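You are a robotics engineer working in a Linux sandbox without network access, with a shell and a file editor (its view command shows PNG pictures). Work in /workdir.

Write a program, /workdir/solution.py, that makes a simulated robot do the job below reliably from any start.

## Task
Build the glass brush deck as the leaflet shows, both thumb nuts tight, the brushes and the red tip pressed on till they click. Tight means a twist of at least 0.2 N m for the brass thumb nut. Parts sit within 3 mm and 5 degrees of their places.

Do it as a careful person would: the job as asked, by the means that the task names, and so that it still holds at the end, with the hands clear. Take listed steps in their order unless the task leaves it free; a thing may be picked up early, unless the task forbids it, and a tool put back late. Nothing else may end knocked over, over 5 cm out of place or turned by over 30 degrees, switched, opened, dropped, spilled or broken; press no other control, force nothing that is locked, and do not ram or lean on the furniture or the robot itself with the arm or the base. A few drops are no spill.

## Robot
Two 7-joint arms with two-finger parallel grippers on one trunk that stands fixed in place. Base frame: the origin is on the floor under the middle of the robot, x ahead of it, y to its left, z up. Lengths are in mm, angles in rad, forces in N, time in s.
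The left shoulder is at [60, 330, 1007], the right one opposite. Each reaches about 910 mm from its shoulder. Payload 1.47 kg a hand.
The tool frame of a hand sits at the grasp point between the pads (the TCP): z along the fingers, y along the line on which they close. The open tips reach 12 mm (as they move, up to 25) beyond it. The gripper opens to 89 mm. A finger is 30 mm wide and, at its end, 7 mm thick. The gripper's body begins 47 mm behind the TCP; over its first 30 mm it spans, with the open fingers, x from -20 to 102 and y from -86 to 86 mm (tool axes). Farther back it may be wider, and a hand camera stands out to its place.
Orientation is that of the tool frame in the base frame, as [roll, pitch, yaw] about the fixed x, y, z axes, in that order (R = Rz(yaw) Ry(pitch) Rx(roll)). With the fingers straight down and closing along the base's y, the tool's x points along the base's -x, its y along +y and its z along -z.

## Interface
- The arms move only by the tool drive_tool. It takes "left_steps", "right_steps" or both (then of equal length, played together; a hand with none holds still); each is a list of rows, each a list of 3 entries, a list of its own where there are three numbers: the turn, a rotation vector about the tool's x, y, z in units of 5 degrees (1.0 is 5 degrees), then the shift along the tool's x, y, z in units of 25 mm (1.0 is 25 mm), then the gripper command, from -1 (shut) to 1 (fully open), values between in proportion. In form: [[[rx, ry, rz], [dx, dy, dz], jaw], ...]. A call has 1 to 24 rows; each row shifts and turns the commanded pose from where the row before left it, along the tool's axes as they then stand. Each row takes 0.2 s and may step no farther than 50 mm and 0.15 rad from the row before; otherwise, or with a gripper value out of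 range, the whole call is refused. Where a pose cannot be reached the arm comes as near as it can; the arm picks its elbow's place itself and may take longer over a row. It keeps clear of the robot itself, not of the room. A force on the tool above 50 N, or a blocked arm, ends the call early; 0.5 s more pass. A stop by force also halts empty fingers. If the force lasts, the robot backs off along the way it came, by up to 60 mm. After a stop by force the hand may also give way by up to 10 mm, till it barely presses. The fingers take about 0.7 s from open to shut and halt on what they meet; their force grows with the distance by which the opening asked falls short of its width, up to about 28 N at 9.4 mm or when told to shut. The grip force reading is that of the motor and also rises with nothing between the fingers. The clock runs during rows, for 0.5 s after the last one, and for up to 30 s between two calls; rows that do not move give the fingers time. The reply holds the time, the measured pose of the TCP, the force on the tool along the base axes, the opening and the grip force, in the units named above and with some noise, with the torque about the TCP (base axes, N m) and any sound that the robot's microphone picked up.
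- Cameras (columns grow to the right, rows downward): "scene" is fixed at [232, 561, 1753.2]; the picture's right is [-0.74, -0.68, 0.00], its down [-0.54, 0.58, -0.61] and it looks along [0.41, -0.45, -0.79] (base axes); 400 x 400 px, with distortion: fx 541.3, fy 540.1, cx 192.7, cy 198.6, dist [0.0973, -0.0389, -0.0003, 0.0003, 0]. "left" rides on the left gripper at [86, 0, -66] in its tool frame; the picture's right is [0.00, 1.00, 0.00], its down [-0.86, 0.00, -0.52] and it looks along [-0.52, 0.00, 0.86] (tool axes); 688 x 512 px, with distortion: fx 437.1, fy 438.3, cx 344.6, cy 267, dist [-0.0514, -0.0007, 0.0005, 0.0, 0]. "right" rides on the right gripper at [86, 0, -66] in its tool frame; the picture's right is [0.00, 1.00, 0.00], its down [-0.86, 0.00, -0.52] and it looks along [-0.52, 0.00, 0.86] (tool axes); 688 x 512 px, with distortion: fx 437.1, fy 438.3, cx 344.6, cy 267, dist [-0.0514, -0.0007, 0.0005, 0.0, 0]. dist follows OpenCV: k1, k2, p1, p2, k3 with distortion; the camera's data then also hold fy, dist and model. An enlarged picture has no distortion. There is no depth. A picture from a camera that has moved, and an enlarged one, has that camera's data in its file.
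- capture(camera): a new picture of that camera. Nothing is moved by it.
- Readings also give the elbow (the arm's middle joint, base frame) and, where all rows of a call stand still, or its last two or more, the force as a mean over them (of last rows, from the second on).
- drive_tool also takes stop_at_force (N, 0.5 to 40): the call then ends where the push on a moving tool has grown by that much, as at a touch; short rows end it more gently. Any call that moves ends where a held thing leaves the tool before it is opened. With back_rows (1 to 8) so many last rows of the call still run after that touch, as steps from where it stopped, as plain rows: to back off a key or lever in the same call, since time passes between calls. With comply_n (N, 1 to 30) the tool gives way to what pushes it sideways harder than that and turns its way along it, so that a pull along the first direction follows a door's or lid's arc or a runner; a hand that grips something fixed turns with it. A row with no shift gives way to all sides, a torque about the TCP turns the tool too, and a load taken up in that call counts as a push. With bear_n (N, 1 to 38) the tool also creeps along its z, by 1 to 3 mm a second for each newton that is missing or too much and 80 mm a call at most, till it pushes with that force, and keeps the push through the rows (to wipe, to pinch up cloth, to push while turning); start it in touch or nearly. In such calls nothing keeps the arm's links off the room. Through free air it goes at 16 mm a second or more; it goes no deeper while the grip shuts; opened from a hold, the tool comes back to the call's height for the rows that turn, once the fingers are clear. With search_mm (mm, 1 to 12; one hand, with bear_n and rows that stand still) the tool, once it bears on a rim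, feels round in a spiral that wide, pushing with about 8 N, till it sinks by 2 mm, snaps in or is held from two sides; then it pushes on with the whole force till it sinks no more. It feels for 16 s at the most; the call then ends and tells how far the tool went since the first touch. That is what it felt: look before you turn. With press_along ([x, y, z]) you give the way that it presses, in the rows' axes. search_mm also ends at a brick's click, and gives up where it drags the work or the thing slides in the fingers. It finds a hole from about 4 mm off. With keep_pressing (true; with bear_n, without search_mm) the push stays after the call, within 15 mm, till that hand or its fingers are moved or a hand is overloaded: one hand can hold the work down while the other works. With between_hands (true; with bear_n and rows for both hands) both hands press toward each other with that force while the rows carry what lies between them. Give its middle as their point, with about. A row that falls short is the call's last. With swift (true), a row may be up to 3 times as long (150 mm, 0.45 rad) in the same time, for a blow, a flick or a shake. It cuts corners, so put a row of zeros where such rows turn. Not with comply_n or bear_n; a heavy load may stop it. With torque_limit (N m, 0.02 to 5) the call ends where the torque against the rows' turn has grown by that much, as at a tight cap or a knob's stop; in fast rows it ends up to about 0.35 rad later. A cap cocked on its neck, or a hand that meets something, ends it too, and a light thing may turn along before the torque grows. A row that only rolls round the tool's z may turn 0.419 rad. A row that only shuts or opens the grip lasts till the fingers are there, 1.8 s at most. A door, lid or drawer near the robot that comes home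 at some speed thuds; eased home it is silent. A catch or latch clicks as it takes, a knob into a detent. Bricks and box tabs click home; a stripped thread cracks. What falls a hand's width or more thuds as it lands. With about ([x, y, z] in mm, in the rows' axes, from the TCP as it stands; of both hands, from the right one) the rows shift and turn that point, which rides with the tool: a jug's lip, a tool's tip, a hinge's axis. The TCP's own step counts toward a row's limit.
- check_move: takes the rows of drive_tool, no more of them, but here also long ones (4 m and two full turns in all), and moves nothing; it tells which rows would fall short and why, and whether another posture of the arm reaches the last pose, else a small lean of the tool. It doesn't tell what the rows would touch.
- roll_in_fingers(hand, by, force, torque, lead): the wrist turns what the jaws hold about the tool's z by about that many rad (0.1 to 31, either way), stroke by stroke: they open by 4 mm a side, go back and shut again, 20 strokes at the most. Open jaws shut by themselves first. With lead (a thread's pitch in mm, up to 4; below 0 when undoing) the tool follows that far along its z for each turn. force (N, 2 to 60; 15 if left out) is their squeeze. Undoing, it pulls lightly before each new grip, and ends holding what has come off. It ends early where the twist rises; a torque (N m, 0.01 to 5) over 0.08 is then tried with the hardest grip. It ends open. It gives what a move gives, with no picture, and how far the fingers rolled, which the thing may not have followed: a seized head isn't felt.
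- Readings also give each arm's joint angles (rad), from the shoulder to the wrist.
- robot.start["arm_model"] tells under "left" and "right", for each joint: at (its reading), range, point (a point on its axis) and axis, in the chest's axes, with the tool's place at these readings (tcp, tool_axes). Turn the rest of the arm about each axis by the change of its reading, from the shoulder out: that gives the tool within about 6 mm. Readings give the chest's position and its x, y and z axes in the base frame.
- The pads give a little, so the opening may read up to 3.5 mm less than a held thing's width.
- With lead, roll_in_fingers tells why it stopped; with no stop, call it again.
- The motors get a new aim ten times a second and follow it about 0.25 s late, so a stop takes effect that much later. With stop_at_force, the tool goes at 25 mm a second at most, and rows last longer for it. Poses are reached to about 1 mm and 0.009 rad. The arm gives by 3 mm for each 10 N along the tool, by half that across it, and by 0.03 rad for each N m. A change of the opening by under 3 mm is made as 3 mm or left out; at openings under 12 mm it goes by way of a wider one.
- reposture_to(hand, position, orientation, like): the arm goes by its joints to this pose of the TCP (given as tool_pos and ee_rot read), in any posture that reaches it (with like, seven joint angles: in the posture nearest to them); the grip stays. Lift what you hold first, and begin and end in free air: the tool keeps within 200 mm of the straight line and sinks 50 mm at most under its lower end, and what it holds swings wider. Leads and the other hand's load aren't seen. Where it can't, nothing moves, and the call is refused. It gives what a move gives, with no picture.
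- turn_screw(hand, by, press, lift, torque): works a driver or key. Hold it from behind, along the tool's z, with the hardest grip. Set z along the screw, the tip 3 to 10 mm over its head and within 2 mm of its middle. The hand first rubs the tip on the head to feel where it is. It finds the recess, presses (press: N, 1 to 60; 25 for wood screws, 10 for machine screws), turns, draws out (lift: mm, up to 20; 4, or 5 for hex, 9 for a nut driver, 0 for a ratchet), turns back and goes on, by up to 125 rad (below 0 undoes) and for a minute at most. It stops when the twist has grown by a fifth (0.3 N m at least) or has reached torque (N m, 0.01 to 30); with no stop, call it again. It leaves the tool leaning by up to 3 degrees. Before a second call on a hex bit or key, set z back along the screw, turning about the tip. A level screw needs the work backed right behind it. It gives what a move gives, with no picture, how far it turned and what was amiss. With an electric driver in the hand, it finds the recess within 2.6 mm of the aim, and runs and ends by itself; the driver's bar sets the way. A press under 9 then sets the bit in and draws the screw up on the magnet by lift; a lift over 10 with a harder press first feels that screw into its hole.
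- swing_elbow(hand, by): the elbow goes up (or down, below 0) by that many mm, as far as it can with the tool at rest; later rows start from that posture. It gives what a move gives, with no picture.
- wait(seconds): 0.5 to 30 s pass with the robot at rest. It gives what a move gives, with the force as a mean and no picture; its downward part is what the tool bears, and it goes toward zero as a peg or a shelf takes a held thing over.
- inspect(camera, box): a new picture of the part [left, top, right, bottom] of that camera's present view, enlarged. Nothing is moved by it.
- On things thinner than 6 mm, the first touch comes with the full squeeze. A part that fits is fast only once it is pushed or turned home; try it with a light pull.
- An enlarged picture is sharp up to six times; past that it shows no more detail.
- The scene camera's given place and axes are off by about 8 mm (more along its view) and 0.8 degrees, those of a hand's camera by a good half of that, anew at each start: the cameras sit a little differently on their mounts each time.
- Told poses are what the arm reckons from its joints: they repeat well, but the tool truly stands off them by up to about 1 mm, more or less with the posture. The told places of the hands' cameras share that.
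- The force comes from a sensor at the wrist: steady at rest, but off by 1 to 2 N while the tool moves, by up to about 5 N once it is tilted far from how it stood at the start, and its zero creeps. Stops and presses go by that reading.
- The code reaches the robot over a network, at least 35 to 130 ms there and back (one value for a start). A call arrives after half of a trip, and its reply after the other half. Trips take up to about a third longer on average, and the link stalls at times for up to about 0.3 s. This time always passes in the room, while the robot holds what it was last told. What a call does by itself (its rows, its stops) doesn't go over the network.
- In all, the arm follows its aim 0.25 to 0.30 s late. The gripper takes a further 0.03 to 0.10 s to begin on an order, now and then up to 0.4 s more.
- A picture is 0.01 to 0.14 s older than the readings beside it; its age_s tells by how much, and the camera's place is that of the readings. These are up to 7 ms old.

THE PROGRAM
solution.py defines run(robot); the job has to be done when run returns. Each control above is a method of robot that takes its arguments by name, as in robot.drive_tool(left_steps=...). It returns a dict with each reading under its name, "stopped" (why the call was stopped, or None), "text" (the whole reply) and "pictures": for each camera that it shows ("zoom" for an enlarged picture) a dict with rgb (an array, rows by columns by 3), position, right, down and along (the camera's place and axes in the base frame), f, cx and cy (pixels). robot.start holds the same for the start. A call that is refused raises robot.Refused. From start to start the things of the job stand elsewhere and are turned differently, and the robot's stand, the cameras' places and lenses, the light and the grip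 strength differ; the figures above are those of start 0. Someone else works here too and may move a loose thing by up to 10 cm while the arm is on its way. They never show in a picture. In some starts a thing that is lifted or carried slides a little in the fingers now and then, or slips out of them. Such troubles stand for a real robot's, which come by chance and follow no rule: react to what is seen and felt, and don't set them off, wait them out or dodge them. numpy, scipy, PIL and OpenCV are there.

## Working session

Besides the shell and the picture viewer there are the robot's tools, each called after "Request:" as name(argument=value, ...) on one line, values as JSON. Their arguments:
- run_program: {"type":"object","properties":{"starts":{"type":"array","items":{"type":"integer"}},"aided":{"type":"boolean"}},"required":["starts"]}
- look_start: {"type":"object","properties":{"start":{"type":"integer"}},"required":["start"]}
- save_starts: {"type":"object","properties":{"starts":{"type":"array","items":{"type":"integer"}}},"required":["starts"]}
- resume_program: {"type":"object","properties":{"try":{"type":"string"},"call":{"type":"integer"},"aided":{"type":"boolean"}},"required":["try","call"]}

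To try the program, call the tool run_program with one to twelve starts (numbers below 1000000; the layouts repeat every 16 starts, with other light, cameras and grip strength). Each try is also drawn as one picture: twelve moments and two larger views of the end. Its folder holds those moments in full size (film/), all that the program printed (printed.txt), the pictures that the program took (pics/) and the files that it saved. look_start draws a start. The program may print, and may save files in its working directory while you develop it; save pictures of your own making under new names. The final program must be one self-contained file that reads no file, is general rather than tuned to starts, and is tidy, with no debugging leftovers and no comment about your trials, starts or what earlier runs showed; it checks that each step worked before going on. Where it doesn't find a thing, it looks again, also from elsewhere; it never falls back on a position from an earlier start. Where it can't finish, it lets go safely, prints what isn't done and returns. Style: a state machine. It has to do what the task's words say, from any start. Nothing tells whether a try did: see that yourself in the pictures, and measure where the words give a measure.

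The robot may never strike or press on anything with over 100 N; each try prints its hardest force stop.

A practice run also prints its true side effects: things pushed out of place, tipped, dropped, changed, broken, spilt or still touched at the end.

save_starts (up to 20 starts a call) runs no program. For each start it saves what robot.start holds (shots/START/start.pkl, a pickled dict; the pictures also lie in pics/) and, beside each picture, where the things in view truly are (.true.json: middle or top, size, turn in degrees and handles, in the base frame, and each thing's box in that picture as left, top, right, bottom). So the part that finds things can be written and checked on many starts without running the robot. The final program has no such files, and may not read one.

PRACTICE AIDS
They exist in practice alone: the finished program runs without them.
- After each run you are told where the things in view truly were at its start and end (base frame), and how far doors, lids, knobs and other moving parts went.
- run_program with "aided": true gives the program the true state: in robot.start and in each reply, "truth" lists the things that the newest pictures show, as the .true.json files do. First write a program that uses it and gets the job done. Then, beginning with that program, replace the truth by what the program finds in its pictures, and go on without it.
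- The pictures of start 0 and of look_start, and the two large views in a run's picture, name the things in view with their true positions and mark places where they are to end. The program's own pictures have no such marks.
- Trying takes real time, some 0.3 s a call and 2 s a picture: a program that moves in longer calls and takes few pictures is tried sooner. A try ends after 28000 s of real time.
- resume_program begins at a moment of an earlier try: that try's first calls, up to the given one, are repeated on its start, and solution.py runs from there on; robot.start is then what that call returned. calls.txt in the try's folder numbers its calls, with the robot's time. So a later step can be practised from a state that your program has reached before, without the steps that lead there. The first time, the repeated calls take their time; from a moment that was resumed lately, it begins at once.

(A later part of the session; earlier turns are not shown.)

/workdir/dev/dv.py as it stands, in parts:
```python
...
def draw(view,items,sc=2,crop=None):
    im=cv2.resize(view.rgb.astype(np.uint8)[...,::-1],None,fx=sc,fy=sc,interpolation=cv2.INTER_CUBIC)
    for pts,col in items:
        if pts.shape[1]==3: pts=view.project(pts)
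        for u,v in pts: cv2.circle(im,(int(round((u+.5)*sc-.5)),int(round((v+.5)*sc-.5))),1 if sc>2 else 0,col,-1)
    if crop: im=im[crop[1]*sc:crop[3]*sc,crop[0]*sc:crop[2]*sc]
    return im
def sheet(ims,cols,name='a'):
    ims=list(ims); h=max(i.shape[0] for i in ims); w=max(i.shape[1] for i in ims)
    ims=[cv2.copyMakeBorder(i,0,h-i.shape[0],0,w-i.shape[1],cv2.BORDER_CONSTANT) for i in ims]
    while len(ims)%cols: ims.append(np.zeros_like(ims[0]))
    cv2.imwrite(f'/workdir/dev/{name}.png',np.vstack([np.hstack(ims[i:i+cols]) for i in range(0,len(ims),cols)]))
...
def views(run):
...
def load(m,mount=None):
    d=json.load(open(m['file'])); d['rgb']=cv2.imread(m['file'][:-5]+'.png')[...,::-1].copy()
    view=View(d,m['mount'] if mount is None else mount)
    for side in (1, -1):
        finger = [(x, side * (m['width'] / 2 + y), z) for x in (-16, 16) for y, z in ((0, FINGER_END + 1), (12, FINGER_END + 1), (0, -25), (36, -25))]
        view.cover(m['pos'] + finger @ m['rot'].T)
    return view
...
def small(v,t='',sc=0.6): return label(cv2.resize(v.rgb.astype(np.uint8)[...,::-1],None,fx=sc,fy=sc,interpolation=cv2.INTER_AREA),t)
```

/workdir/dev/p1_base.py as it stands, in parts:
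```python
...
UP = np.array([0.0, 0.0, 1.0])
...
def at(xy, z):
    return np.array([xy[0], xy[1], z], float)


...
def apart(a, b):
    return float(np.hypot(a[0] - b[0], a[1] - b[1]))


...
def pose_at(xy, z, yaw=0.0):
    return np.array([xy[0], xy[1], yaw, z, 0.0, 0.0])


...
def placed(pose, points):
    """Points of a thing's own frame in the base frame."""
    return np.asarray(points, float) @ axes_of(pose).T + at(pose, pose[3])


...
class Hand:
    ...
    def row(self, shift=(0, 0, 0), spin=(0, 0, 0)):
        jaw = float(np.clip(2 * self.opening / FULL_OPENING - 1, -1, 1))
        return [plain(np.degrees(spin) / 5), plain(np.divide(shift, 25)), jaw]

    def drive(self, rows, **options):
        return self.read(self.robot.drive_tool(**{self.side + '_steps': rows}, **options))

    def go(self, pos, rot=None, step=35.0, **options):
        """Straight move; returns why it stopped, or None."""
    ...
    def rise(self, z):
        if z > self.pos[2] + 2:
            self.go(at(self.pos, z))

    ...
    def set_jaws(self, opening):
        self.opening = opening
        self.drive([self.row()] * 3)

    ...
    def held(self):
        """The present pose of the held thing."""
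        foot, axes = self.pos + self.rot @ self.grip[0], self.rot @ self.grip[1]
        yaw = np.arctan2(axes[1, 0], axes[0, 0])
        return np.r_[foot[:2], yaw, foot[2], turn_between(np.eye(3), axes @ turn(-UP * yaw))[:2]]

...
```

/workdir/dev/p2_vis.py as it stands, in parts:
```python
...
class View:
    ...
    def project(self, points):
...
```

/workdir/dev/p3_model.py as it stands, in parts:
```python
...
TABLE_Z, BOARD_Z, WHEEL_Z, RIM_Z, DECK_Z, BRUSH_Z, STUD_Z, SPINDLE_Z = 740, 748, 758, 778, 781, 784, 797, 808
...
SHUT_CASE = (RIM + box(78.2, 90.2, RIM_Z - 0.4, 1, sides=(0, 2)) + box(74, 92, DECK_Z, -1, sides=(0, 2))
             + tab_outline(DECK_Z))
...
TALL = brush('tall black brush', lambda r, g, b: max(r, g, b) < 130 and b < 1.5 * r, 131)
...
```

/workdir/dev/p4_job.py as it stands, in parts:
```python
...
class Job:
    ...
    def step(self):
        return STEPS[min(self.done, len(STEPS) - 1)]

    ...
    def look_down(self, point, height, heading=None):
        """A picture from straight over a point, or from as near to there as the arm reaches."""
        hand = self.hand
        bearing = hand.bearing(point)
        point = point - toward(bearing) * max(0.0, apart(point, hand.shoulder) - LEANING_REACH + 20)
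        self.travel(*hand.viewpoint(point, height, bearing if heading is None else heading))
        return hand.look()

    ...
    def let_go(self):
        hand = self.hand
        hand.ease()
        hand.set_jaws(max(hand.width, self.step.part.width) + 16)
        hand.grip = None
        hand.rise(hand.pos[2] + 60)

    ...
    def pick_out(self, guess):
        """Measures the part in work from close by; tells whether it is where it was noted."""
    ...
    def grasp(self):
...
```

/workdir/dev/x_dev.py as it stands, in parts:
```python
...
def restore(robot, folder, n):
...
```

Request:
run_program(starts=[25,26,27,28,29,30,31,32,33,34,35,36])

```text
start 25: the program ran to its end; ended at 961 s after 475 calls; force stops 0; side effects: none; picture: runs/030_start25/film.png
truly, at the start (base frame, mm): brush deck case middle [712.0, -47.0, 774.0], turned -96.0 degrees; orange drive wheel middle [663.0, 293.0, 758.0], turned -92.0 degrees; white drive wheel middle [666.0, 382.0, 758.0], turned -92.0 degrees; white drive wheel middle [661.0, 204.0, 758.0], turned -92.0 degrees; white drive wheel middle [588.0, 340.0, 758.0], turned -92.0 degrees; white drive wheel middle [585.0, 251.0, 758.0], turned -92.0 degrees; deck plate middle [783.0, 289.0, 767.0], turned -92.0 degrees; tall black glass brush middle [729.0, -264.0, 814.0], turned -87.0 degrees; short blue glass brush middle [647.0, -225.0, 799.0], turned -87.0 degrees; short blue glass brush middle [651.0, -313.0, 799.0], turned -87.0 degrees; short blue glass brush middle [655.0, -401.0, 799.0], turned -87.0 degrees; short blue glass brush middle [733.0, -354.0, 799.0], turned -87.0 degrees; red brush tip middle [571.0, -317.0, 760.0], turned -87.0 degrees; brass thumb nut middle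 [568.0, -247.0, 756.0], turned -87.0 degrees; brass thumb nut middle [574.0, -386.0, 756.0], turned -87.0 degrees; brush board middle [706.0, -310.0, 753.0], turned -87.0 degrees
truly, at the end (base frame, mm): brush deck case middle [711.0, -47.0, 774.0], turned -96.0 degrees; orange drive wheel middle [711.0, -47.0, 768.0], turned -118.0 degrees; white drive wheel middle [665.0, -84.0, 768.0], turned -136.0 degrees; white drive wheel middle [758.0, -9.0, 768.0], turned -105.0 degrees; white drive wheel middle [749.0, -92.0, 768.0], turned -128.0 degrees; white drive wheel middle [674.0, 0.0, 768.0], turned -112.0 degrees; deck plate middle [712.0, -47.0, 789.0], turned -96.0 degrees; tall black glass brush middle [711.0, -47.0, 849.0], turned -70.0 degrees; short blue glass brush middle [757.0, -9.0, 834.0], turned -73.0 degrees; short blue glass brush middle [674.0, -1.0, 834.0], turned -61.0 degrees; short blue glass brush middle [665.0, -84.0, 834.0], turned -58.0 degrees; short blue glass brush middle [749.0, -93.0, 834.0], turned -53.0 degrees; red brush tip middle [711.0, -47.0, 915.0], turned -66.0 degrees; brass thumb nut middle [703.0, -124.0, 789.0], turned -105.0 degrees; brass thumb nut middle [719.0, 31.0, 789.0], turned -104.0 degrees; brush board middle [706.0, -310.0, 753.0], turned -87.0 degrees

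start 26: the program ran to its end; ended at 969 s after 467 calls; force stops 0; side effects: none; picture: runs/030_start26/film.png
truly, at the start (base frame, mm): brush deck case middle [725.0, -14.0, 774.0], turned -83.0 degrees; orange drive wheel middle [660.0, 295.0, 758.0], turned -93.0 degrees; white drive wheel middle [665.0, 384.0, 758.0], turned -93.0 degrees; white drive wheel middle [655.0, 206.0, 758.0], turned -93.0 degrees; white drive wheel middle [586.0, 344.0, 758.0], turned -93.0 degrees; white drive wheel middle [581.0, 255.0, 758.0], turned -93.0 degrees; deck plate middle [780.0, 288.0, 767.0], turned -93.0 degrees; tall black glass brush middle [724.0, -250.0, 814.0], turned -89.0 degrees; short blue glass brush middle [643.0, -208.0, 799.0], turned -89.0 degrees; short blue glass brush middle [644.0, -296.0, 799.0], turned -89.0 degrees; short blue glass brush middle [645.0, -384.0, 799.0], turned -89.0 degrees; short blue glass brush middle [725.0, -340.0, 799.0], turned -89.0 degrees; red brush tip middle [564.0, -297.0, 760.0], turned -89.0 degrees; brass thumb nut middle [563.0, -227.0, 756.0], turned -89.0 degrees; brass thumb nut middle [565.0, -367.0, 756.0], turned -89.0 degrees; drive wheel board middle [710.0, 292.0, 748.0], turned -93.0 degrees
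truly, at the end (base frame, mm): brush deck case middle [724.0, -13.0, 774.0], turned -82.0 degrees; orange drive wheel middle [724.0, -14.0, 768.0], turned -117.0 degrees; white drive wheel middle [688.0, -61.0, 768.0], turned -131.0 degrees; white drive wheel middle [760.0, 33.0, 768.0], turned -103.0 degrees; white drive wheel middle [677.0, 22.0, 768.0], turned -111.0 degrees; deck plate middle [723.0, -13.0, 789.0], turned -82.0 degrees; tall black glass brush middle [724.0, -13.0, 849.0], turned -71.0 degrees; short blue glass brush middle [760.0, 34.0, 834.0], turned -74.0 degrees; short blue glass brush middle [677.0, 23.0, 834.0], turned -63.0 degrees; short blue glass brush middle [688.0, -61.0, 834.0], turned -54.0 degrees; short blue glass brush middle [771.0, -49.0, 834.0], turned -43.0 degrees; red brush tip middle [724.0, -13.0, 915.0], turned -68.0 degrees; brass thumb nut middle [734.0, -91.0, 789.0], turned -111.0 degrees; brass thumb nut middle [713.0, 64.0, 789.0], turned -76.0 degrees; brush board middle [699.0, -295.0, 753.0], turned -89.0 degrees; drive wheel board middle [710.0, 292.0, 748.0], turned -93.0 degrees

start 27: the program ran to its end; ended at 972 s after 481 calls; force stops 0; side effects: none; picture: runs/030_start27/film.png
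truly, at the start (base frame, mm): brush deck case middle [686.0, -16.0, 774.0], turned -122.0 degrees; orange drive wheel middle [660.0, 293.0, 758.0], turned -88.0 degrees; white drive wheel middle [656.0, 382.0, 758.0], turned -88.0 degrees; white drive wheel middle [664.0, 204.0, 758.0], turned -88.0 degrees; white drive wheel middle [581.0, 334.0, 758.0], turned -88.0 degrees; white drive wheel middle [585.0, 245.0, 758.0], turned -88.0 degrees; deck plate middle [780.0, 298.0, 767.0], turned -88.0 degrees; tall black glass brush middle [723.0, -271.0, 814.0], turned -91.0 degrees; short blue glass brush middle [644.0, -227.0, 799.0], turned -91.0 degrees; short blue glass brush middle [643.0, -315.0, 799.0], turned -91.0 degrees; short blue glass brush middle [641.0, -403.0, 799.0], turned -91.0 degrees; short blue glass brush middle [722.0, -361.0, 799.0], turned -91.0 degrees; red brush tip middle [563.0, -313.0, 760.0], turned -91.0 degrees; brass thumb nut middle [564.0, -243.0, 756.0], turned -91.0 degrees; brass thumb nut middle [562.0, -383.0, 756.0], turned -91.0 degrees; drive wheel board middle [710.0, 295.0, 748.0], turned -88.0 degrees
truly, at the end (base frame, mm): brush deck case middle [685.0, -16.0, 774.0], turned -122.0 degrees; orange drive wheel middle [685.0, -17.0, 768.0], turned -113.0 degrees; white drive wheel middle [672.0, 42.0, 768.0], turned -103.0 degrees; white drive wheel middle [744.0, -3.0, 768.0], turned -104.0 degrees; deck plate middle [685.0, -17.0, 789.0], turned -122.0 degrees; tall black glass brush middle [685.0, -16.0, 849.0], turned -70.0 degrees; short blue glass brush middle [743.0, -3.0, 834.0], turned -77.0 degrees; short blue glass brush middle [672.0, 42.0, 834.0], turned -72.0 degrees; short blue glass brush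 middle [627.0, -30.0, 834.0], turned -55.0 degrees; short blue glass brush middle [698.0, -74.0, 834.0], turned -67.0 degrees; red brush tip middle [685.0, -16.0, 915.0], turned -67.0 degrees; brass thumb nut middle [644.0, -82.0, 789.0], turned -106.0 degrees; brass thumb nut middle [726.0, 50.0, 789.0], turned -65.0 degrees; brush board middle [698.0, -316.0, 753.0], turned -91.0 degrees; drive wheel board middle [710.0, 295.0, 748.0], turned -88.0 degrees
white wheel, grasp: it is no longer where it was seen

start 28: the program ran to its end; ended at 977 s after 497 calls; force stops 0; side effects: none; picture: runs/030_start28/film.png
truly, at the start (base frame, mm): brush deck case middle [691.0, -36.0, 774.0], turned -85.0 degrees; orange drive wheel middle [658.0, 283.0, 758.0], turned -90.0 degrees; white drive wheel middle [659.0, 372.0, 758.0], turned -90.0 degrees; white drive wheel middle [657.0, 194.0, 758.0], turned -90.0 degrees; white drive wheel middle [581.0, 328.0, 758.0], turned -90.0 degrees; white drive wheel middle [580.0, 239.0, 758.0], turned -90.0 degrees; deck plate middle [778.0, 282.0, 767.0], turned -90.0 degrees; tall black glass brush middle [734.0, -276.0, 814.0], turned -90.0 degrees; short blue glass brush middle [654.0, -233.0, 799.0], turned -90.0 degrees; short blue glass brush middle [654.0, -321.0, 799.0], turned -90.0 degrees; short blue glass brush middle [653.0, -409.0, 799.0], turned -90.0 degrees; short blue glass brush middle [734.0, -366.0, 799.0], turned -90.0 degrees; red brush tip middle [574.0, -321.0, 760.0], turned -90.0 degrees; brass thumb nut middle [574.0, -251.0, 756.0], turned -90.0 degrees; brass thumb nut middle [574.0, -391.0, 756.0], turned -90.0 degrees
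truly, at the end (base frame, mm): brush deck case middle [690.0, -36.0, 774.0], turned -85.0 degrees; orange drive wheel middle [691.0, -36.0, 768.0], turned -108.0 degrees; white drive wheel middle [729.0, 9.0, 768.0], turned -101.0 degrees; white drive wheel middle [646.0, 2.0, 768.0], turned -107.0 degrees; deck plate middle [690.0, -37.0, 789.0], turned -85.0 degrees; tall black glass brush middle [690.0, -36.0, 849.0], turned -70.0 degrees; short blue glass brush middle [729.0, 9.0, 834.0], turned -74.0 degrees; short blue glass brush middle [645.0, 2.0, 834.0], turned -65.0 degrees; short blue glass brush middle [652.0, -81.0, 834.0], turned -56.0 degrees; short blue glass brush middle [736.0, -75.0, 834.0], turned -45.0 degrees; red brush tip middle [690.0, -36.0, 915.0], turned -67.0 degrees; brass thumb nut middle [697.0, -114.0, 789.0], turned -108.0 degrees; brass thumb nut middle [684.0, 42.0, 789.0], turned -73.0 degrees; brush board middle [709.0, -321.0, 753.0], turned -90.0 degrees; drive wheel board middle [708.0, 282.0, 748.0], turned -90.0 degrees
white wheel, carry: it is not in the jaws as it should be

start 29: the program ran to its end; ended at 965 s after 474 calls; force stops 0; side effects: none; picture: runs/030_start29/film.png
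truly, at the start (base frame, mm): brush deck case middle [706.0, -7.0, 774.0], turned -73.0 degrees; orange drive wheel middle [675.0, 292.0, 758.0], turned -93.0 degrees; white drive wheel middle [680.0, 381.0, 758.0], turned -93.0 degrees; white drive wheel middle [670.0, 203.0, 758.0], turned -93.0 degrees; white drive wheel middle [601.0, 341.0, 758.0], turned -93.0 degrees; white drive wheel middle [596.0, 252.0, 758.0], turned -93.0 degrees; deck plate middle [795.0, 285.0, 767.0], turned -93.0 degrees; tall black glass brush middle [734.0, -271.0, 814.0], turned -90.0 degrees; short blue glass brush middle [654.0, -228.0, 799.0], turned -90.0 degrees; short blue glass brush middle [654.0, -316.0, 799.0], turned -90.0 degrees; short blue glass brush middle [655.0, -404.0, 799.0], turned -90.0 degrees; short blue glass brush middle [734.0, -361.0, 799.0], turned -90.0 degrees; red brush tip middle [574.0, -317.0, 760.0], turned -90.0 degrees; brass thumb nut middle [574.0, -247.0, 756.0], turned -90.0 degrees; brass thumb nut middle [575.0, -387.0, 756.0], turned -90.0 degrees; drive wheel board middle [725.0, 289.0, 748.0], turned -93.0 degrees
truly, at the end (base frame, mm): brush deck case middle [705.0, -7.0, 774.0], turned -73.0 degrees; orange drive wheel middle [706.0, -7.0, 768.0], turned -118.0 degrees; white drive wheel middle [678.0, -60.0, 768.0], turned -134.0 degrees; white drive wheel middle [733.0, 45.0, 768.0], turned -104.0 degrees; white drive wheel middle [653.0, 20.0, 768.0], turned -112.0 degrees; deck plate middle [705.0, -8.0, 789.0], turned -73.0 degrees; tall black glass brush middle [705.0, -7.0, 849.0], turned -69.0 degrees; short blue glass brush middle [733.0, 45.0, 834.0], turned -71.0 degrees; short blue glass brush middle [653.0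, 20.0, 834.0], turned -61.0 degrees; short blue glass brush middle [677.0, -60.0, 834.0], turned -59.0 degrees; short blue glass brush middle [758.0, -35.0, 834.0], turned -78.0 degrees; red brush tip middle [705.0, -7.0, 915.0], turned -65.0 degrees; brass thumb nut middle [728.0, -82.0, 789.0], turned -111.0 degrees; brass thumb nut middle [683.0, 67.0, 789.0], turned -83.0 degrees; brush board middle [709.0, -316.0, 753.0], turned -90.0 degrees; drive wheel board middle [725.0, 289.0, 748.0], turned -93.0 degrees

start 30: the program ran to its end; ended at 984 s after 472 calls; force stops 0; side effects: none; picture: runs/030_start30/film.png
truly, at the start (base frame, mm): brush deck case middle [722.0, -20.0, 774.0], turned -106.0 degrees; orange drive wheel middle [660.0, 295.0, 758.0], turned -91.0 degrees; white drive wheel middle [662.0, 384.0, 758.0], turned -91.0 degrees; white drive wheel middle [659.0, 206.0, 758.0], turned -91.0 degrees; white drive wheel middle [584.0, 340.0, 758.0], turned -91.0 degrees; white drive wheel middle [583.0, 251.0, 758.0], turned -91.0 degrees; deck plate middle [780.0, 293.0, 767.0], turned -91.0 degrees; tall black glass brush middle [728.0, -261.0, 814.0], turned -89.0 degrees; short blue glass brush middle [647.0, -219.0, 799.0], turned -89.0 degrees; short blue glass brush middle [649.0, -307.0, 799.0], turned -89.0 degrees; short blue glass brush middle [650.0, -395.0, 799.0], turned -89.0 degrees; short blue glass brush middle [729.0, -351.0, 799.0], turned -89.0 degrees; red brush tip middle [569.0, -308.0, 760.0], turned -89.0 degrees; brass thumb nut middle [568.0, -238.0, 756.0], turned -89.0 degrees; brass thumb nut middle [570.0, -378.0, 756.0], turned -89.0 degrees
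truly, at the end (base frame, mm): brush deck case middle [722.0, -20.0, 774.0], turned -107.0 degrees; orange drive wheel middle [722.0, -20.0, 768.0], turned -115.0 degrees; white drive wheel middle [774.0, 8.0, 768.0], turned -105.0 degrees; white drive wheel middle [750.0, -73.0, 768.0], turned -122.0 degrees; white drive wheel middle [694.0, 32.0, 768.0], turned -107.0 degrees; deck plate middle [723.0, -20.0, 789.0], turned -107.0 degrees; tall black glass brush middle [722.0, -20.0, 849.0], turned -70.0 degrees; short blue glass brush middle [774.0, 8.0, 834.0], turned -75.0 degrees; short blue glass brush middle [694.0, 32.0, 834.0], turned -62.0 degrees; short blue glass brush middle [669.0, -48.0, 834.0], turned -58.0 degrees; short blue glass brush middle [750.0, -72.0, 834.0], turned -66.0 degrees; red brush tip middle [722.0, -20.0, 915.0], turned -67.0 degrees; brass thumb nut middle [699.0, -95.0, 789.0], turned -112.0 degrees; brass thumb nut middle [744.0, 55.0, 789.0], turned -80.0 degrees; brush board middle [704.0, -307.0, 753.0], turned -89.0 degrees; drive wheel board middle [710.0, 294.0, 748.0], turned -91.0 degrees

start 31: the program ran to its end; ended at 949 s after 472 calls; force stops 0; side effects: none; picture: runs/030_start31/film.png
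truly, at the start (base frame, mm): brush deck case middle [681.0, -27.0, 774.0], turned -97.0 degrees; orange drive wheel middle [674.0, 294.0, 758.0], turned -94.0 degrees; white drive wheel middle [680.0, 383.0, 758.0], turned -94.0 degrees; white drive wheel middle [668.0, 206.0, 758.0], turned -94.0 degrees; white drive wheel middle [600.0, 344.0, 758.0], turned -94.0 degrees; white drive wheel middle [594.0, 255.0, 758.0], turned -94.0 degrees; deck plate middle [793.0, 286.0, 767.0], turned -94.0 degrees; tall black glass brush middle [727.0, -250.0, 814.0], turned -91.0 degrees; short blue glass brush middle [648.0, -206.0, 799.0], turned -91.0 degrees; short blue glass brush middle [646.0, -294.0, 799.0], turned -91.0 degrees; short blue glass brush middle [645.0, -382.0, 799.0], turned -91.0 degrees; short blue glass brush middle [725.0, -340.0, 799.0], turned -91.0 degrees; red brush tip middle [566.0, -292.0, 760.0], turned -91.0 degrees; brass thumb nut middle [567.0, -222.0, 756.0], turned -91.0 degrees; brass thumb nut middle [565.0, -362.0, 756.0], turned -91.0 degrees; drive wheel board middle [723.0, 291.0, 748.0], turned -94.0 degrees
truly, at the end (base frame, mm): brush deck case middle [680.0, -27.0, 774.0], turned -97.0 degrees; orange drive wheel middle [680.0, -27.0, 768.0], turned -121.0 degrees; white drive wheel middle [633.0, -64.0, 768.0], turned -134.0 degrees; white drive wheel middle [726.0, 9.0, 768.0], turned -106.0 degrees; white drive wheel middle [717.0, -74.0, 768.0], turned -127.0 degrees; white drive wheel middle [643.0, 19.0, 768.0], turned -113.0 degrees; deck plate middle [681.0, -28.0, 789.0], turned -97.0 degrees; tall black glass brush middle [680.0, -27.0, 849.0], turned -73.0 degrees; short blue glass brush middle [727.0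, 10.0, 834.0], turned -76.0 degrees; short blue glass brush middle [643.0, 20.0, 834.0], turned -64.0 degrees; short blue glass brush middle [633.0, -64.0, 834.0], turned -61.0 degrees; short blue glass brush middle [716.0, -74.0, 834.0], turned -59.0 degrees; red brush tip middle [680.0, -27.0, 915.0], turned -70.0 degrees; brass thumb nut middle [670.0, -105.0, 789.0], turned -108.0 degrees; brass thumb nut middle [689.0, 50.0, 789.0], turned -86.0 degrees; brush board middle [701.0, -295.0, 753.0], turned -91.0 degrees

start 32: the program ran to its end; ended at 987 s after 480 calls; force stops 0; side effects: none; picture: runs/030_start32/film.png
truly, at the start (base frame, mm): brush deck case middle [731.0, -24.0, 774.0], turned -105.0 degrees; orange drive wheel middle [659.0, 280.0, 758.0], turned -94.0 degrees; white drive wheel middle [666.0, 369.0, 758.0], turned -94.0 degrees; white drive wheel middle [653.0, 191.0, 758.0], turned -94.0 degrees; white drive wheel middle [586.0, 330.0, 758.0], turned -94.0 degrees; white drive wheel middle [579.0, 242.0, 758.0], turned -94.0 degrees; deck plate middle [779.0, 271.0, 767.0], turned -94.0 degrees; tall black glass brush middle [732.0, -250.0, 814.0], turned -90.0 degrees; short blue glass brush middle [652.0, -208.0, 799.0], turned -90.0 degrees; short blue glass brush middle [653.0, -296.0, 799.0], turned -90.0 degrees; short blue glass brush middle [653.0, -384.0, 799.0], turned -90.0 degrees; short blue glass brush middle [733.0, -340.0, 799.0], turned -90.0 degrees; red brush tip middle [573.0, -296.0, 760.0], turned -90.0 degrees; brass thumb nut middle [572.0, -226.0, 756.0], turned -90.0 degrees; brass thumb nut middle [573.0, -366.0, 756.0], turned -90.0 degrees
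truly, at the end (base frame, mm): brush deck case middle [731.0, -24.0, 774.0], turned -105.0 degrees; orange drive wheel middle [731.0, -25.0, 768.0], turned -117.0 degrees; white drive wheel middle [782.0, 6.0, 768.0], turned -105.0 degrees; deck plate middle [731.0, -24.0, 789.0], turned -105.0 degrees; tall black glass brush middle [731.0, -24.0, 849.0], turned -72.0 degrees; short blue glass brush middle [782.0, 5.0, 834.0], turned -76.0 degrees; short blue glass brush middle [701.0, 27.0, 834.0], turned -64.0 degrees; short blue glass brush middle [679.0, -54.0, 834.0], turned -56.0 degrees; short blue glass brush middle [761.0, -76.0, 834.0], turned -61.0 degrees; red brush tip middle [731.0, -24.0, 915.0], turned -69.0 degrees; brass thumb nut middle [711.0, -100.0, 789.0], turned -114.0 degrees; brass thumb nut middle [751.0, 51.0, 789.0], turned -84.0 degrees; brush board middle [708.0, -296.0, 753.0], turned -90.0 degrees; drive wheel board middle [709.0, 276.0, 748.0], turned -94.0 degrees

start 33: the program ran to its end; ended at 1132 s after 514 calls; force stops 0; side effects: none; picture: runs/030_start33/film.png
truly, at the start (base frame, mm): brush deck case middle [685.0, 16.0, 774.0], turned -73.0 degrees; orange drive wheel middle [675.0, 290.0, 758.0], turned -91.0 degrees; white drive wheel middle [677.0, 379.0, 758.0], turned -91.0 degrees; white drive wheel middle [673.0, 201.0, 758.0], turned -91.0 degrees; white drive wheel middle [599.0, 336.0, 758.0], turned -91.0 degrees; white drive wheel middle [597.0, 247.0, 758.0], turned -91.0 degrees; deck plate middle [795.0, 287.0, 767.0], turned -91.0 degrees; tall black glass brush middle [738.0, -266.0, 814.0], turned -95.0 degrees; short blue glass brush middle [662.0, -216.0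, 799.0], turned -95.0 degrees; short blue glass brush middle [655.0, -304.0, 799.0], turned -95.0 degrees; short blue glass brush middle [647.0, -391.0, 799.0], turned -95.0 degrees; short blue glass brush middle [731.0, -355.0, 799.0], turned -95.0 degrees; red brush tip middle [575.0, -297.0, 760.0], turned -95.0 degrees; brass thumb nut middle [581.0, -227.0, 756.0], turned -95.0 degrees; brass thumb nut middle [569.0, -367.0, 756.0], turned -95.0 degrees; drive wheel board middle [725.0, 289.0, 748.0], turned -91.0 degrees
truly, at the end (base frame, mm): brush deck case middle [685.0, 16.0, 774.0], turned -74.0 degrees; white drive wheel middle [657.0, -36.0, 768.0], turned -129.0 degrees; deck plate middle [685.0, 16.0, 789.0], turned -74.0 degrees; tall black glass brush middle [685.0, 16.0, 849.0], turned -75.0 degrees; short blue glass brush middle [662.0, -216.0, 799.0], turned -95.0 degrees; short blue glass brush middle [655.0, -304.0, 799.0], turned -95.0 degrees; short blue glass brush middle [647.0, -391.0, 799.0], turned -95.0 degrees; short blue glass brush middle [731.0, -355.0, 799.0], turned -95.0 degrees; red brush tip middle [575.0, -297.0, 760.0], turned -95.0 degrees; brass thumb nut middle [707.0, -59.0, 789.0], turned -118.0 degrees; brass thumb nut middle [663.0, 91.0, 789.0], turned -102.0 degrees; brush board middle [710.0, -308.0, 753.0], turned -95.0 degrees; drive wheel board middle [725.0, 289.0, 748.0], turned -91.0 degrees
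tall black brush, release: it is not seen in its place
tall black brush, find: none is to be seen
tall black brush, find: none is to be seen
tall black brush, find: none is to be seen
tall black brush, find: none is to be seen
tall black brush, find: none is to be seen
not done: tall black brush
not done: red tip
not done: short blue brush
not done: short blue brush
not done: short blue brush
not done: short blue brush

start 34: the program ran to its end; ended at 969 s after 465 calls; force stops 0; side effects: none; picture: runs/030_start34/film.png
truly, at the start (base frame, mm): brush deck case middle [700.0, 24.0, 774.0], turned -88.0 degrees; orange drive wheel middle [664.0, 289.0, 758.0], turned -87.0 degrees; white drive wheel middle [659.0, 378.0, 758.0], turned -87.0 degrees; white drive wheel middle [668.0, 200.0, 758.0], turned -87.0 degrees; white drive wheel middle [585.0, 330.0, 758.0], turned -87.0 degrees; white drive wheel middle [589.0, 241.0, 758.0], turned -87.0 degrees; deck plate middle [783.0, 295.0, 767.0], turned -87.0 degrees; tall black glass brush middle [731.0, -267.0, 814.0], turned -88.0 degrees; short blue glass brush middle [649.0, -227.0, 799.0], turned -88.0 degrees; short blue glass brush middle [653.0, -315.0, 799.0], turned -88.0 degrees; short blue glass brush middle [656.0, -403.0, 799.0], turned -88.0 degrees; short blue glass brush middle [734.0, -357.0, 799.0], turned -88.0 degrees; red brush tip middle [573.0, -318.0, 760.0], turned -88.0 degrees; brass thumb nut middle [570.0, -248.0, 756.0], turned -88.0 degrees; brass thumb nut middle [576.0, -388.0, 756.0], turned -88.0 degrees
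truly, at the end (base frame, mm): brush deck case middle [699.0, 24.0, 774.0], turned -87.0 degrees; orange drive wheel middle [700.0, 24.0, 768.0], turned -108.0 degrees; white drive wheel middle [740.0, 67.0, 768.0], turned -94.0 degrees; deck plate middle [700.0, 24.0, 789.0], turned -88.0 degrees; tall black glass brush middle [699.0, 24.0, 849.0], turned -65.0 degrees; short blue glass brush middle [739.0, 67.0, 834.0], turned -68.0 degrees; short blue glass brush middle [655.0, 64.0, 834.0], turned -56.0 degrees; short blue glass brush middle [659.0, -20.0, 834.0], turned -53.0 degrees; short blue glass brush middle [743.0, -16.0, 834.0], turned -45.0 degrees; red brush tip middle [699.0, 24.0, 915.0], turned -60.0 degrees; brass thumb nut middle [703.0, -54.0, 789.0], turned -105.0 degrees; brass thumb nut middle [696.0, 102.0, 789.0], turned -76.0 degrees; brush board middle [708.0, -313.0, 753.0], turned -88.0 degrees; drive wheel board middle [714.0, 292.0, 748.0], turned -87.0 degrees

start 35: the program ran to its end; ended at 953 s after 459 calls; force stops 0; side effects: none; picture: runs/030_start35/film.png
truly, at the start (base frame, mm): brush deck case middle [693.0, -35.0, 774.0], turned -81.0 degrees; orange drive wheel middle [663.0, 280.0, 758.0], turned -96.0 degrees; white drive wheel middle [672.0, 369.0, 758.0], turned -96.0 degrees; white drive wheel middle [654.0, 192.0, 758.0], turned -96.0 degrees; white drive wheel middle [591.0, 333.0, 758.0], turned -96.0 degrees; white drive wheel middle [582.0, 244.0, 758.0], turned -96.0 degrees; deck plate middle [782.0, 268.0, 767.0], turned -96.0 degrees; tall black glass brush middle [735.0, -263.0, 814.0], turned -95.0 degrees; short blue glass brush middle [658.0, -213.0, 799.0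], turned -95.0 degrees; short blue glass brush middle [651.0, -301.0, 799.0], turned -95.0 degrees; short blue glass brush middle [644.0, -389.0, 799.0], turned -95.0 degrees; short blue glass brush middle [727.0, -352.0, 799.0], turned -95.0 degrees; red brush tip middle [572.0, -295.0, 760.0], turned -95.0 degrees; brass thumb nut middle [577.0, -225.0, 756.0], turned -95.0 degrees; brass thumb nut middle [566.0, -364.0, 756.0], turned -95.0 degrees
truly, at the end (base frame, mm): brush deck case middle [692.0, -35.0, 774.0], turned -81.0 degrees; orange drive wheel middle [692.0, -35.0, 768.0], turned -121.0 degrees; white drive wheel middle [657.0, -83.0, 768.0], turned -139.0 degrees; white drive wheel middle [727.0, 13.0, 768.0], turned -107.0 degrees; white drive wheel middle [740.0, -69.0, 768.0], turned -129.0 degrees; white drive wheel middle [644.0, 0.0, 768.0], turned -115.0 degrees; deck plate middle [691.0, -35.0, 789.0], turned -81.0 degrees; tall black glass brush middle [692.0, -35.0, 849.0], turned -78.0 degrees; short blue glass brush middle [727.0, 13.0, 834.0], turned -78.0 degrees; short blue glass brush middle [644.0, 0.0, 834.0], turned -69.0 degrees; short blue glass brush middle [657.0, -83.0, 834.0], turned -64.0 degrees; short blue glass brush middle [740.0, -70.0, 834.0], turned -49.0 degrees; red brush tip middle [692.0, -35.0, 915.0], turned -78.0 degrees; brass thumb nut middle [704.0, -112.0, 789.0], turned -126.0 degrees; brass thumb nut middle [680.0, 42.0, 789.0], turned -91.0 degrees; brush board middle [706.0, -305.0, 753.0], turned -95.0 degrees

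start 36: the program ran to its end; ended at 1071 s after 519 calls; force stops 0; side effects: none; picture: runs/030_start36/film.png
truly, at the start (base frame, mm): brush deck case middle [700.0, -10.0, 774.0], turned -90.0 degrees; orange drive wheel middle [656.0, 289.0, 758.0], turned -87.0 degrees; white drive wheel middle [652.0, 378.0, 758.0], turned -87.0 degrees; white drive wheel middle [660.0, 201.0, 758.0], turned -87.0 degrees; white drive wheel middle [577.0, 330.0, 758.0], turned -87.0 degrees; white drive wheel middle [581.0, 241.0, 758.0], turned -87.0 degrees; deck plate middle [776.0, 295.0, 767.0], turned -87.0 degrees; tall black glass brush middle [730.0, -266.0, 814.0], turned -93.0 degrees; short blue glass brush middle [652.0, -218.0, 799.0], turned -93.0 degrees; short blue glass brush middle [647.0, -306.0, 799.0], turned -93.0 degrees; short blue glass brush middle [643.0, -394.0, 799.0], turned -93.0 degrees; short blue glass brush middle [725.0, -355.0, 799.0], turned -93.0 degrees; red brush tip middle [568.0, -302.0, 760.0], turned -93.0 degrees; brass thumb nut middle [571.0, -232.0, 756.0], turned -93.0 degrees; brass thumb nut middle [564.0, -372.0, 756.0], turned -93.0 degrees; drive wheel board middle [706.0, 292.0, 748.0], turned -87.0 degrees
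truly, at the end (base frame, mm): brush deck case middle [699.0, -10.0, 774.0], turned -90.0 degrees; deck plate middle [700.0, -11.0, 789.0], turned -90.0 degrees; tall black glass brush middle [699.0, -10.0, 849.0], turned -73.0 degrees; short blue glass brush middle [741.0, 32.0, 834.0], turned -76.0 degrees; short blue glass brush middle [657.0, 32.0, 834.0], turned -65.0 degrees; short blue glass brush middle [657.0, -52.0, 834.0], turned -54.0 degrees; short blue glass brush middle [741.0, -52.0, 834.0], turned -57.0 degrees; red brush tip middle [699.0, -10.0, 915.0], turned -70.0 degrees; brass thumb nut middle [699.0, -88.0, 789.0], turned -129.0 degrees; brass thumb nut middle [699.0, 68.0, 789.0], turned -87.0 degrees; brush board middle [701.0, -312.0, 753.0], turned -94.0 degrees; drive wheel board middle [706.0, 292.0, 748.0], turned -87.0 degrees
short blue brush, click: it does not click
```

```bash
cd /workdir/runs; grep -E "\[8" 030_start33/log.txt | head -24 | cut -c1-170; echo; grep -B22 -A3 SETBACK 030_start36/log.txt | grep -v level| cut -c1-190; echo; grep -B3 -A8 SETBACK 030_start28/log.txt | grep -v level| cut -c1-220
```

```text
785 #314 [8find]    level 746.77
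785 #314 [8find]    level 750.65
785 #314 [8find]    level 737.75
785 #314 [8find]   spot tall black brush 1.00 [ 738.35 -264.4     0.    748.      0.      0.  ] [35.11 33.39 28.59]
788 #317 [8grasp] hover 1.00 [0.08 0.26 0.   0.   0.   0.  ]
792 #320 [8grasp] in hand 1.00 [1.01 0.73 0.   0.   0.   0.  ] 17.10
797 #324 [8carry] in hand 1.00 [-0.31  0.81  0.    0.    0.    0.  ] 17.10
797 #324 [8carry] case 0.80 [685.27  17.67   0.28   0.     0.     0.  ]
805 #330 [8insert] lower [685.65  18.15   0.51 790.     0.     0.  ] 784 [ 0.7 -0.8  1.1]
808 #331 [8click] press 16 [686.78  18.77   0.51 789.44   0.01  -0.02] [ 0.37 -0.72 12.31] 
810 #332 [8click] press 24 [689.29  20.67   0.51 787.09   0.02  -0.03] [ 4.54  1.43 20.5 ] snap
813 #334 [8click] eased [684.72  18.63   0.51 786.69   0.     0.  ] [-0.58  0.22  1.3 ]
817 #338 [8release] case 0.72 [684.69  17.86   0.28   0.     0.     0.  ]
817 #338 [8release] in place 0.78 [ 0.42 -0.36] -11.92
819 #340 [8release] case 0.78 [684.88  17.77   0.28   0.     0.     0.  ]
819 #340 [8release] in place 0.78 [ 0.22 -0.47] -13.27
819 #340 [8release] SETBACK it is not seen in its place
823 #344 [8recover] case 0.73 [684.93  17.92   0.28   0.     0.     0.  ]
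828 #347 [8recover] survey red[ 575. -295.  748.] blue[ 655. -302.  748.] blue[ 731. -353.  748.] blue[ 648. -389.  748.] blue[ 662. -215.  748.]
834 #351 [8find] survey blue[ 648. -389.  748.] red[ 577. -295.  740.] blue[ 731. -354.  748.] blue[ 655. -302.  748.] blue[ 663. -215.  748.]
837 #353 [8find] survey red[ 575. -295.  748.] blue[ 655. -302.  748.] blue[ 731. -354.  748.] blue[ 648. -390.  748.] blue[ 662. -215.  748.]
841 #355 [8find] survey red[ 575. -295.  748.] blue[ 655. -302.  748.] blue[ 731. -354.  748.] blue[ 648. -390.  748.] blue[ 662. -215.  748.]
843 #357 [8find] survey blue[ 655. -302.  748.] blue[ 731. -354.  748.] blue[ 648. -390.  748.] red[ 575. -297.  748.] blue[ 662. -214.  748.]
848 #359 [8find] survey blue[ 655. -302.  748.] blue[ 731. -354.  748.] blue[ 648. -390.  748.] red[ 575. -297.  748.] blue[ 662. -214.  748.]

911 #421 [12carry] case 0.71 [699.93 -12.11  -0.     0.     0.     0.  ]
915 #424 [12insert] lower [742.32 -53.81   0.66 784.79  -0.     0.  ] 784 [-0.7 -0.3  3.5]
918 #425 [12click] press 16 [743.24 -53.35   0.65 784.56  -0.    -0.01] [-0.23  0.25 13.31] 
920 #426 [12click] press 24 [745.08 -52.63   0.66 783.48   0.01  -0.03] [ 1.5   1.29 21.66] snap
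923 #428 [12click] eased [742.2  -54.11   0.66 783.28  -0.01   0.  ] [0.46 0.19 1.25]
929 #434 [12release] case 0.75 [699.59 -11.86  -0.     0.     0.     0.  ]
929 #434 [12release] in place 1.00 [-0.07  0.03] -0.60
934 #438 [13find]   spot short blue brush 1.00 [ 641.47 -396.41    0.    748.      0.      0.  ] [ 46.84  81.2  144.73]
940 #444 [13grasp] hover 1.00 [ 0.33 -0.03  0.    0.    0.    0.  ]
943 #447 [13grasp] in hand 0.97 [ 0.76 -0.58  0.    0.    0.    0.  ] 17.50
948 #450 [13carry] in hand 1.00 [-0.04  0.45  0.    0.    0.    0.  ] 17.50
948 #450 [13carry] case 0.47 [682.5   56.1   -1.53   0.     0.     0.  ]
958 #458 [13carry] in hand 1.00 [0.25 0.45 0.   0.   0.   0.  ] 17.50
958 #458 [13carry] case 0.37 [788.99  64.57   0.01   0.     0.     0.  ]
963 #461 [13insert] lower [638.46  96.37   0.64 781.46  -0.     0.01] 784 [0.  0.  0.1]
966 #462 [13click] press 16 [636.4   96.55   0.64 767.88   0.01  -0.01] [-0.54  0.71  9.31] 
968 #463 [13click] press 24 [637.7   98.2    0.64 767.6    0.02  -0.02] [ 0.12  2.19 21.86] 
972 #464 [13click] !! right [630.9  92.4 883.2] 17.50 {'stopped': 'stopped in row 10 (right hand): the arm was blocked; the commanded pose is now the measured one'}
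972 #464 [13click] press 33 [638.82  98.5    0.64 767.45   0.03  -0.04] [ 1.73  3.57 30.82] 
973 #465 [13click] eased [644.99 102.93   0.64 791.36   0.03  -0.04] [0.07 0.38 0.31]
976 #467 [13click] SETBACK it does not click
988 #474 [13recover] lower [ 642.67 -396.2    -0.11  765.53    0.     -0.01] 748.00 [0.1 0.6 0.1]
989 #475 [13recover] lower [ 642.77 -396.4    -0.11  765.63    0.     -0.01] 748.00 [0.2 0.6 0.4]
1007 #476 [13recover] !! right [ 635.9 -398.5  863.7] 17.10 {'stopped': 'stopped in row 10 (right hand): it sank and bears again, or is held from two sides; the commanded pose is now '}

193 #154 [4grasp] hover 1.00 [0.19 0.11 0.   0.   0.   0.  ]
196 #157 [4grasp] in hand 0.97 [0.13 0.48 0.   0.   0.   0.  ] 21.90
197 #158 [4carry] !! left [649.5 371.9 861.1] 0.00 {'stopped': 'stopped in row 4 (left hand): the held thing left the tool; the commanded pose is now the measured one'}
197 #158 [4carry] SETBACK it is not in the jaws as it should be
204 #162 [4recover] case 0.95 [690.1  -36.12   0.08   0.     0.     0.  ]
207 #164 [4recover] survey thumb[ 575. -252.  748.] thumb[ 574. -391.  748.] black[ 734. -277.  748.] red[ 575. -322.  748.] blue[ 654. -322.  748.] blue[ 734. -367.  748.] blue[ 655. -234.  748.] blue[ 654. -410.  748.]
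212 #166 [4find]   spot white wheel 0.99 [658.8  367.13   0.   748.     0.     0.  ] [196.97 203.98 199.48]
214 #168 [4grasp] hover 1.00 [0.35 0.37 0.   0.   0.   0.  ]
217 #171 [4grasp] in hand 0.97 [ 0.05 -0.26  0.    0.    0.    0.  ] 21.60
222 #174 [4carry] in hand 0.97 [-0.45 -0.94  0.    0.    0.    0.  ] 21.60
222 #174 [4carry] case 0.98 [689.84 -35.92   0.08   0.     0.     0.  ]
```

```bash
cd /workdir/dev; cat > t13.py <<'EOF'
from dv import *
ims=[]
for m in views('030_start33'):
    if m['done']==8 and m['state'] in('release','carry','grasp'): ims.append(small(load(m),f"{m['n']} {m['state']}",0.7))
sheet(ims,3)
EOF
python3 t13.py; cd ../runs; grep -h "in hand" 029*/log.txt 030*/log.txt | grep carry | tr -d '[]' | awk '{d=sqrt($7*$7+$8*$8); if (d>1.5 || $6<0.65) print}'
```

```text
171 #128 3carry in hand 0.97  1.59 -0.51  0.    0.    0.    0.   22.00
226 #171 5carry in hand 0.81  1.64  0.27  0.   -0.18  0.01 -0.   28.00
189 #142 4carry in hand 0.93  1.35 -1.11  0.    0.    0.    0.   21.10
219 #163 5carry in hand 0.78 -2.65 -0.18  0.   -8.89  0.    0.13 28.10
```

View /workdir/dev/a.png

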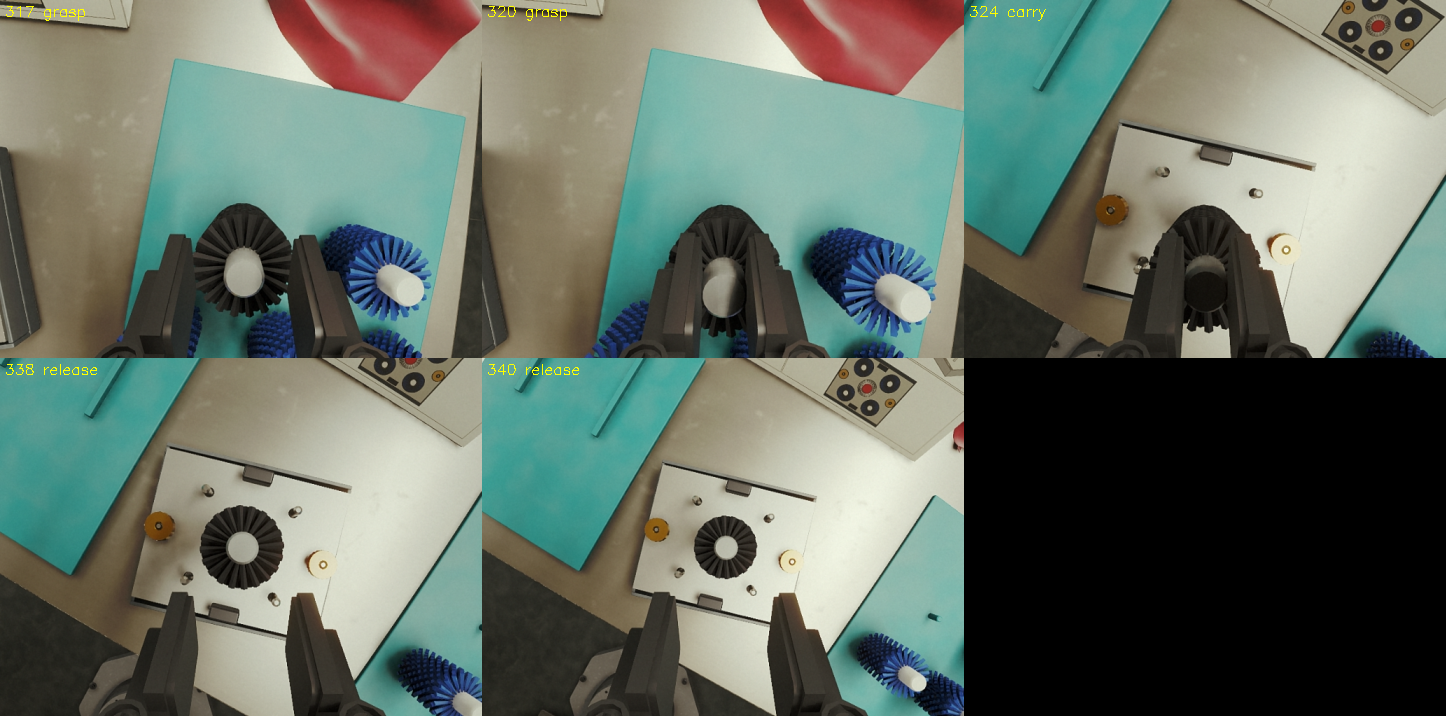

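```bash
cd /workdir/dev; cat > t13.py <<'EOF'
from dv import *
ims=[]
V=views('030_start36')
m=[m for m in V if m['n']==450][0]; v=load(m)
ims.append(cv2.resize(draw(v,[(placed(m['case'],SHUT_CASE.points),(0,0,255))],2),None,fx=.5,fy=.5,interpolation=cv2.INTER_AREA))
m=[m for m in V if m['n']==434][0]; v=load(m)
ims.append(cv2.resize(draw(v,[(placed(m['case'],SHUT_CASE.points),(0,0,255))],2),None,fx=.5,fy=.5,interpolation=cv2.INTER_AREA))
m=[m for m in views('030_start33') if m['n']==338][0]; v=load(m)
c=v.project(at(m['case'],915)).astype(int)
ims.append(draw(v,[(placed(pose_at(m['case'],784),TALL.outline.points),(0,0,255))],6,(c[0]-40,c[1]-40,c[0]+40,c[1]+40)))
sheet(ims,3)
EOF
python3 t13.py; cd ../runs; grep -h "\] case" 029*/log.txt 030*/log.txt | tr -d '[]' | awk '$3 ~ /^(5rel|[6-9]|1[0-3])/ {k=$3; if(!(k in n)||$5<mn[k])mn[k]=$5; n[k]++; s[k]+=$5} END{for(k in n) printf "%s min %.2f mean %.2f\n",k,mn[k],s[k]/n[k]}' | sort -n | paste - - -
```

```text
5release min 0.53 mean 0.69	6carry min 0.52 mean 0.67	6recover min 0.81 mean 0.81
6release min 0.50 mean 0.65	6tighten min 0.53 mean 0.66	7carry min 0.61 mean 0.74
7release min 0.56 mean 0.67	7tighten min 0.54 mean 0.65	8carry min 0.59 mean 0.76
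8recover min 0.73 mean 0.76	8release min 0.69 mean 0.75	9carry min 0.62 mean 0.76
9release min 0.68 mean 0.75	10carry min 0.62 mean 0.79	10release min 0.53 mean 0.70
11carry min 0.58 mean 0.68	11release min 0.60 mean 0.67	12carry min 0.57 mean 0.82
12release min 0.63 mean 0.75	13carry min 0.24 mean 0.43	13recover min 0.19 mean 0.35
13release min 0.59 mean 0.71		
```

View /workdir/dev/a.png

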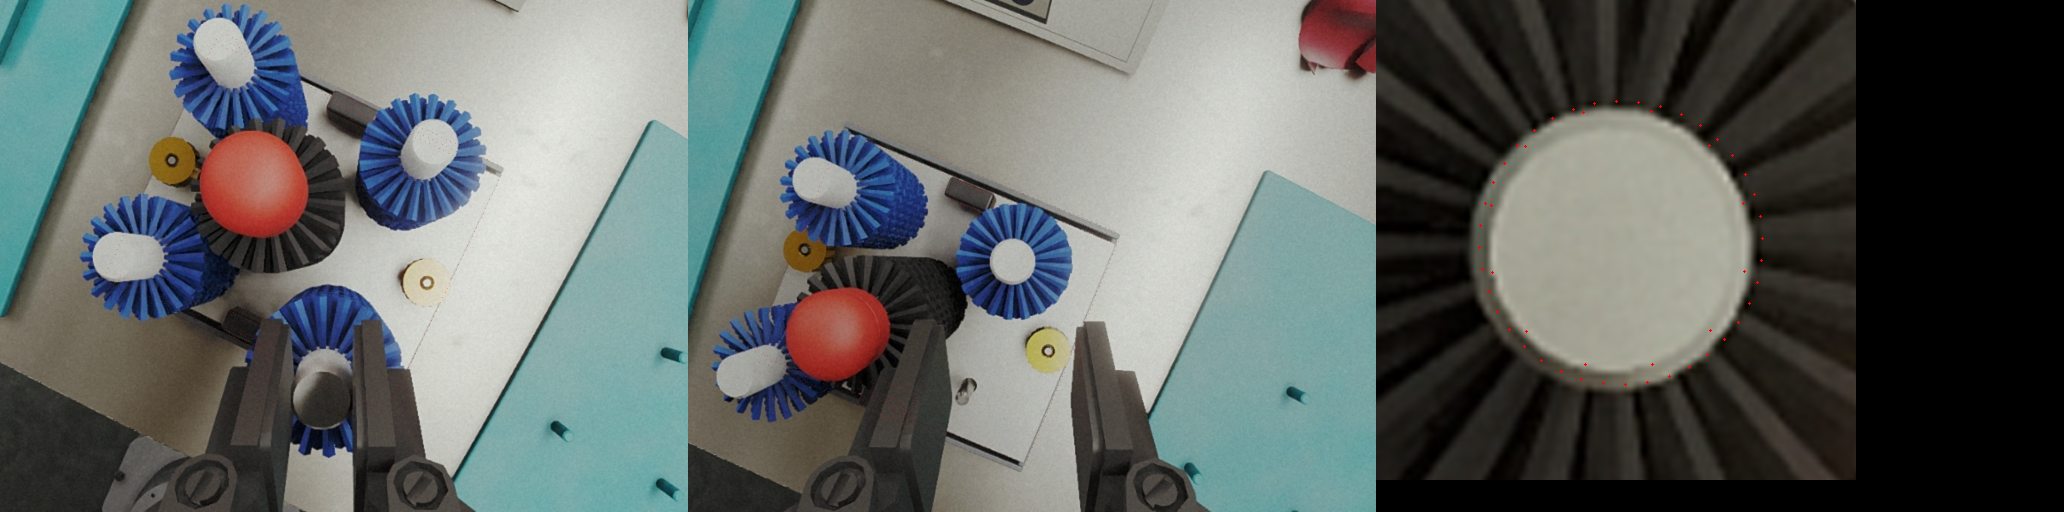

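```bash
cd /workdir/dev; python3 - <<'EOF'
import pickle
for r in ('030_start25','030_start26','030_start29'):
    s=pickle.load(open(f'/workdir/runs/{r}/snaps.pkl','rb'))
    print(r,[(n,v['done']) for n,v in s.items() if v['state']=='find'])
EOF
cat > x17.py <<'EOF'

MOVING = False
def run(robot):
    job = restore(robot, FOLDER, CALL)
    order = [0, 1, 2, 3, 4, 5, 6, 7, 9, 8, 10, 11, 12, 13]
    taken = []
    for k in order:
        job.done = k; job.fitted = 0
        part = job.step.part
        known = [pose for kind, pose in job.loose if kind is part and all(apart(pose, t) > 10 for t in taken)]
        try:
            if not known or not job.pick_out(known[0]):
                print('missed', k); continue
            taken.append(job.source); job.grasp()
        except Setback as e:
            print(k, e); job.let_go(); continue
        hand = job.hand
        hand.go(hand.pos + UP * (822 - hand.held()[3]), step=25)
        if MOVING:
            way = hand.rot.T @ np.array([0, -np.sign(hand.shoulder[1]), 0.]) * 25
            rows = [hand.row(way)] * 1; hand.opening = part.width + 14
            hand.drive(rows + [hand.row(way)] * 3)
        else:
            hand.set_jaws(part.width + 14)
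        hand.grip = None
        hand.rise(1000)
        if k in (4, 5, 9, 8, 13):
            hand.opening = 89; job.look_down(at((670, hand.shoulder[1] * 0.7), BOARD_Z), 380, 0.0)
EOF
(cat x17.py; echo "FOLDER, CALL = '030_start25', 36") > x_tmp.py; grep -c "" ../runs/030_start25/calls.txt
```

```text
030_start25 [(46, 0), (70, 1), (93, 2), (112, 3), (135, 4), (161, 5), (182, 6), (246, 7), (314, 8), (340, 9), (362, 10), (390, 11), (418, 12), (448, 13)]
030_start26 [(46, 0), (72, 1), (92, 2), (115, 3), (136, 4), (158, 5), (179, 6), (242, 7), (311, 8), (333, 9), (359, 10), (388, 11), (413, 12), (440, 13)]
030_start29 [(47, 0), (69, 1), (89, 2), (113, 3), (132, 4), (155, 5), (176, 6), (241, 7), (314, 8), (340, 9), (365, 10), (393, 11), (422, 12), (447, 13)]
475
```

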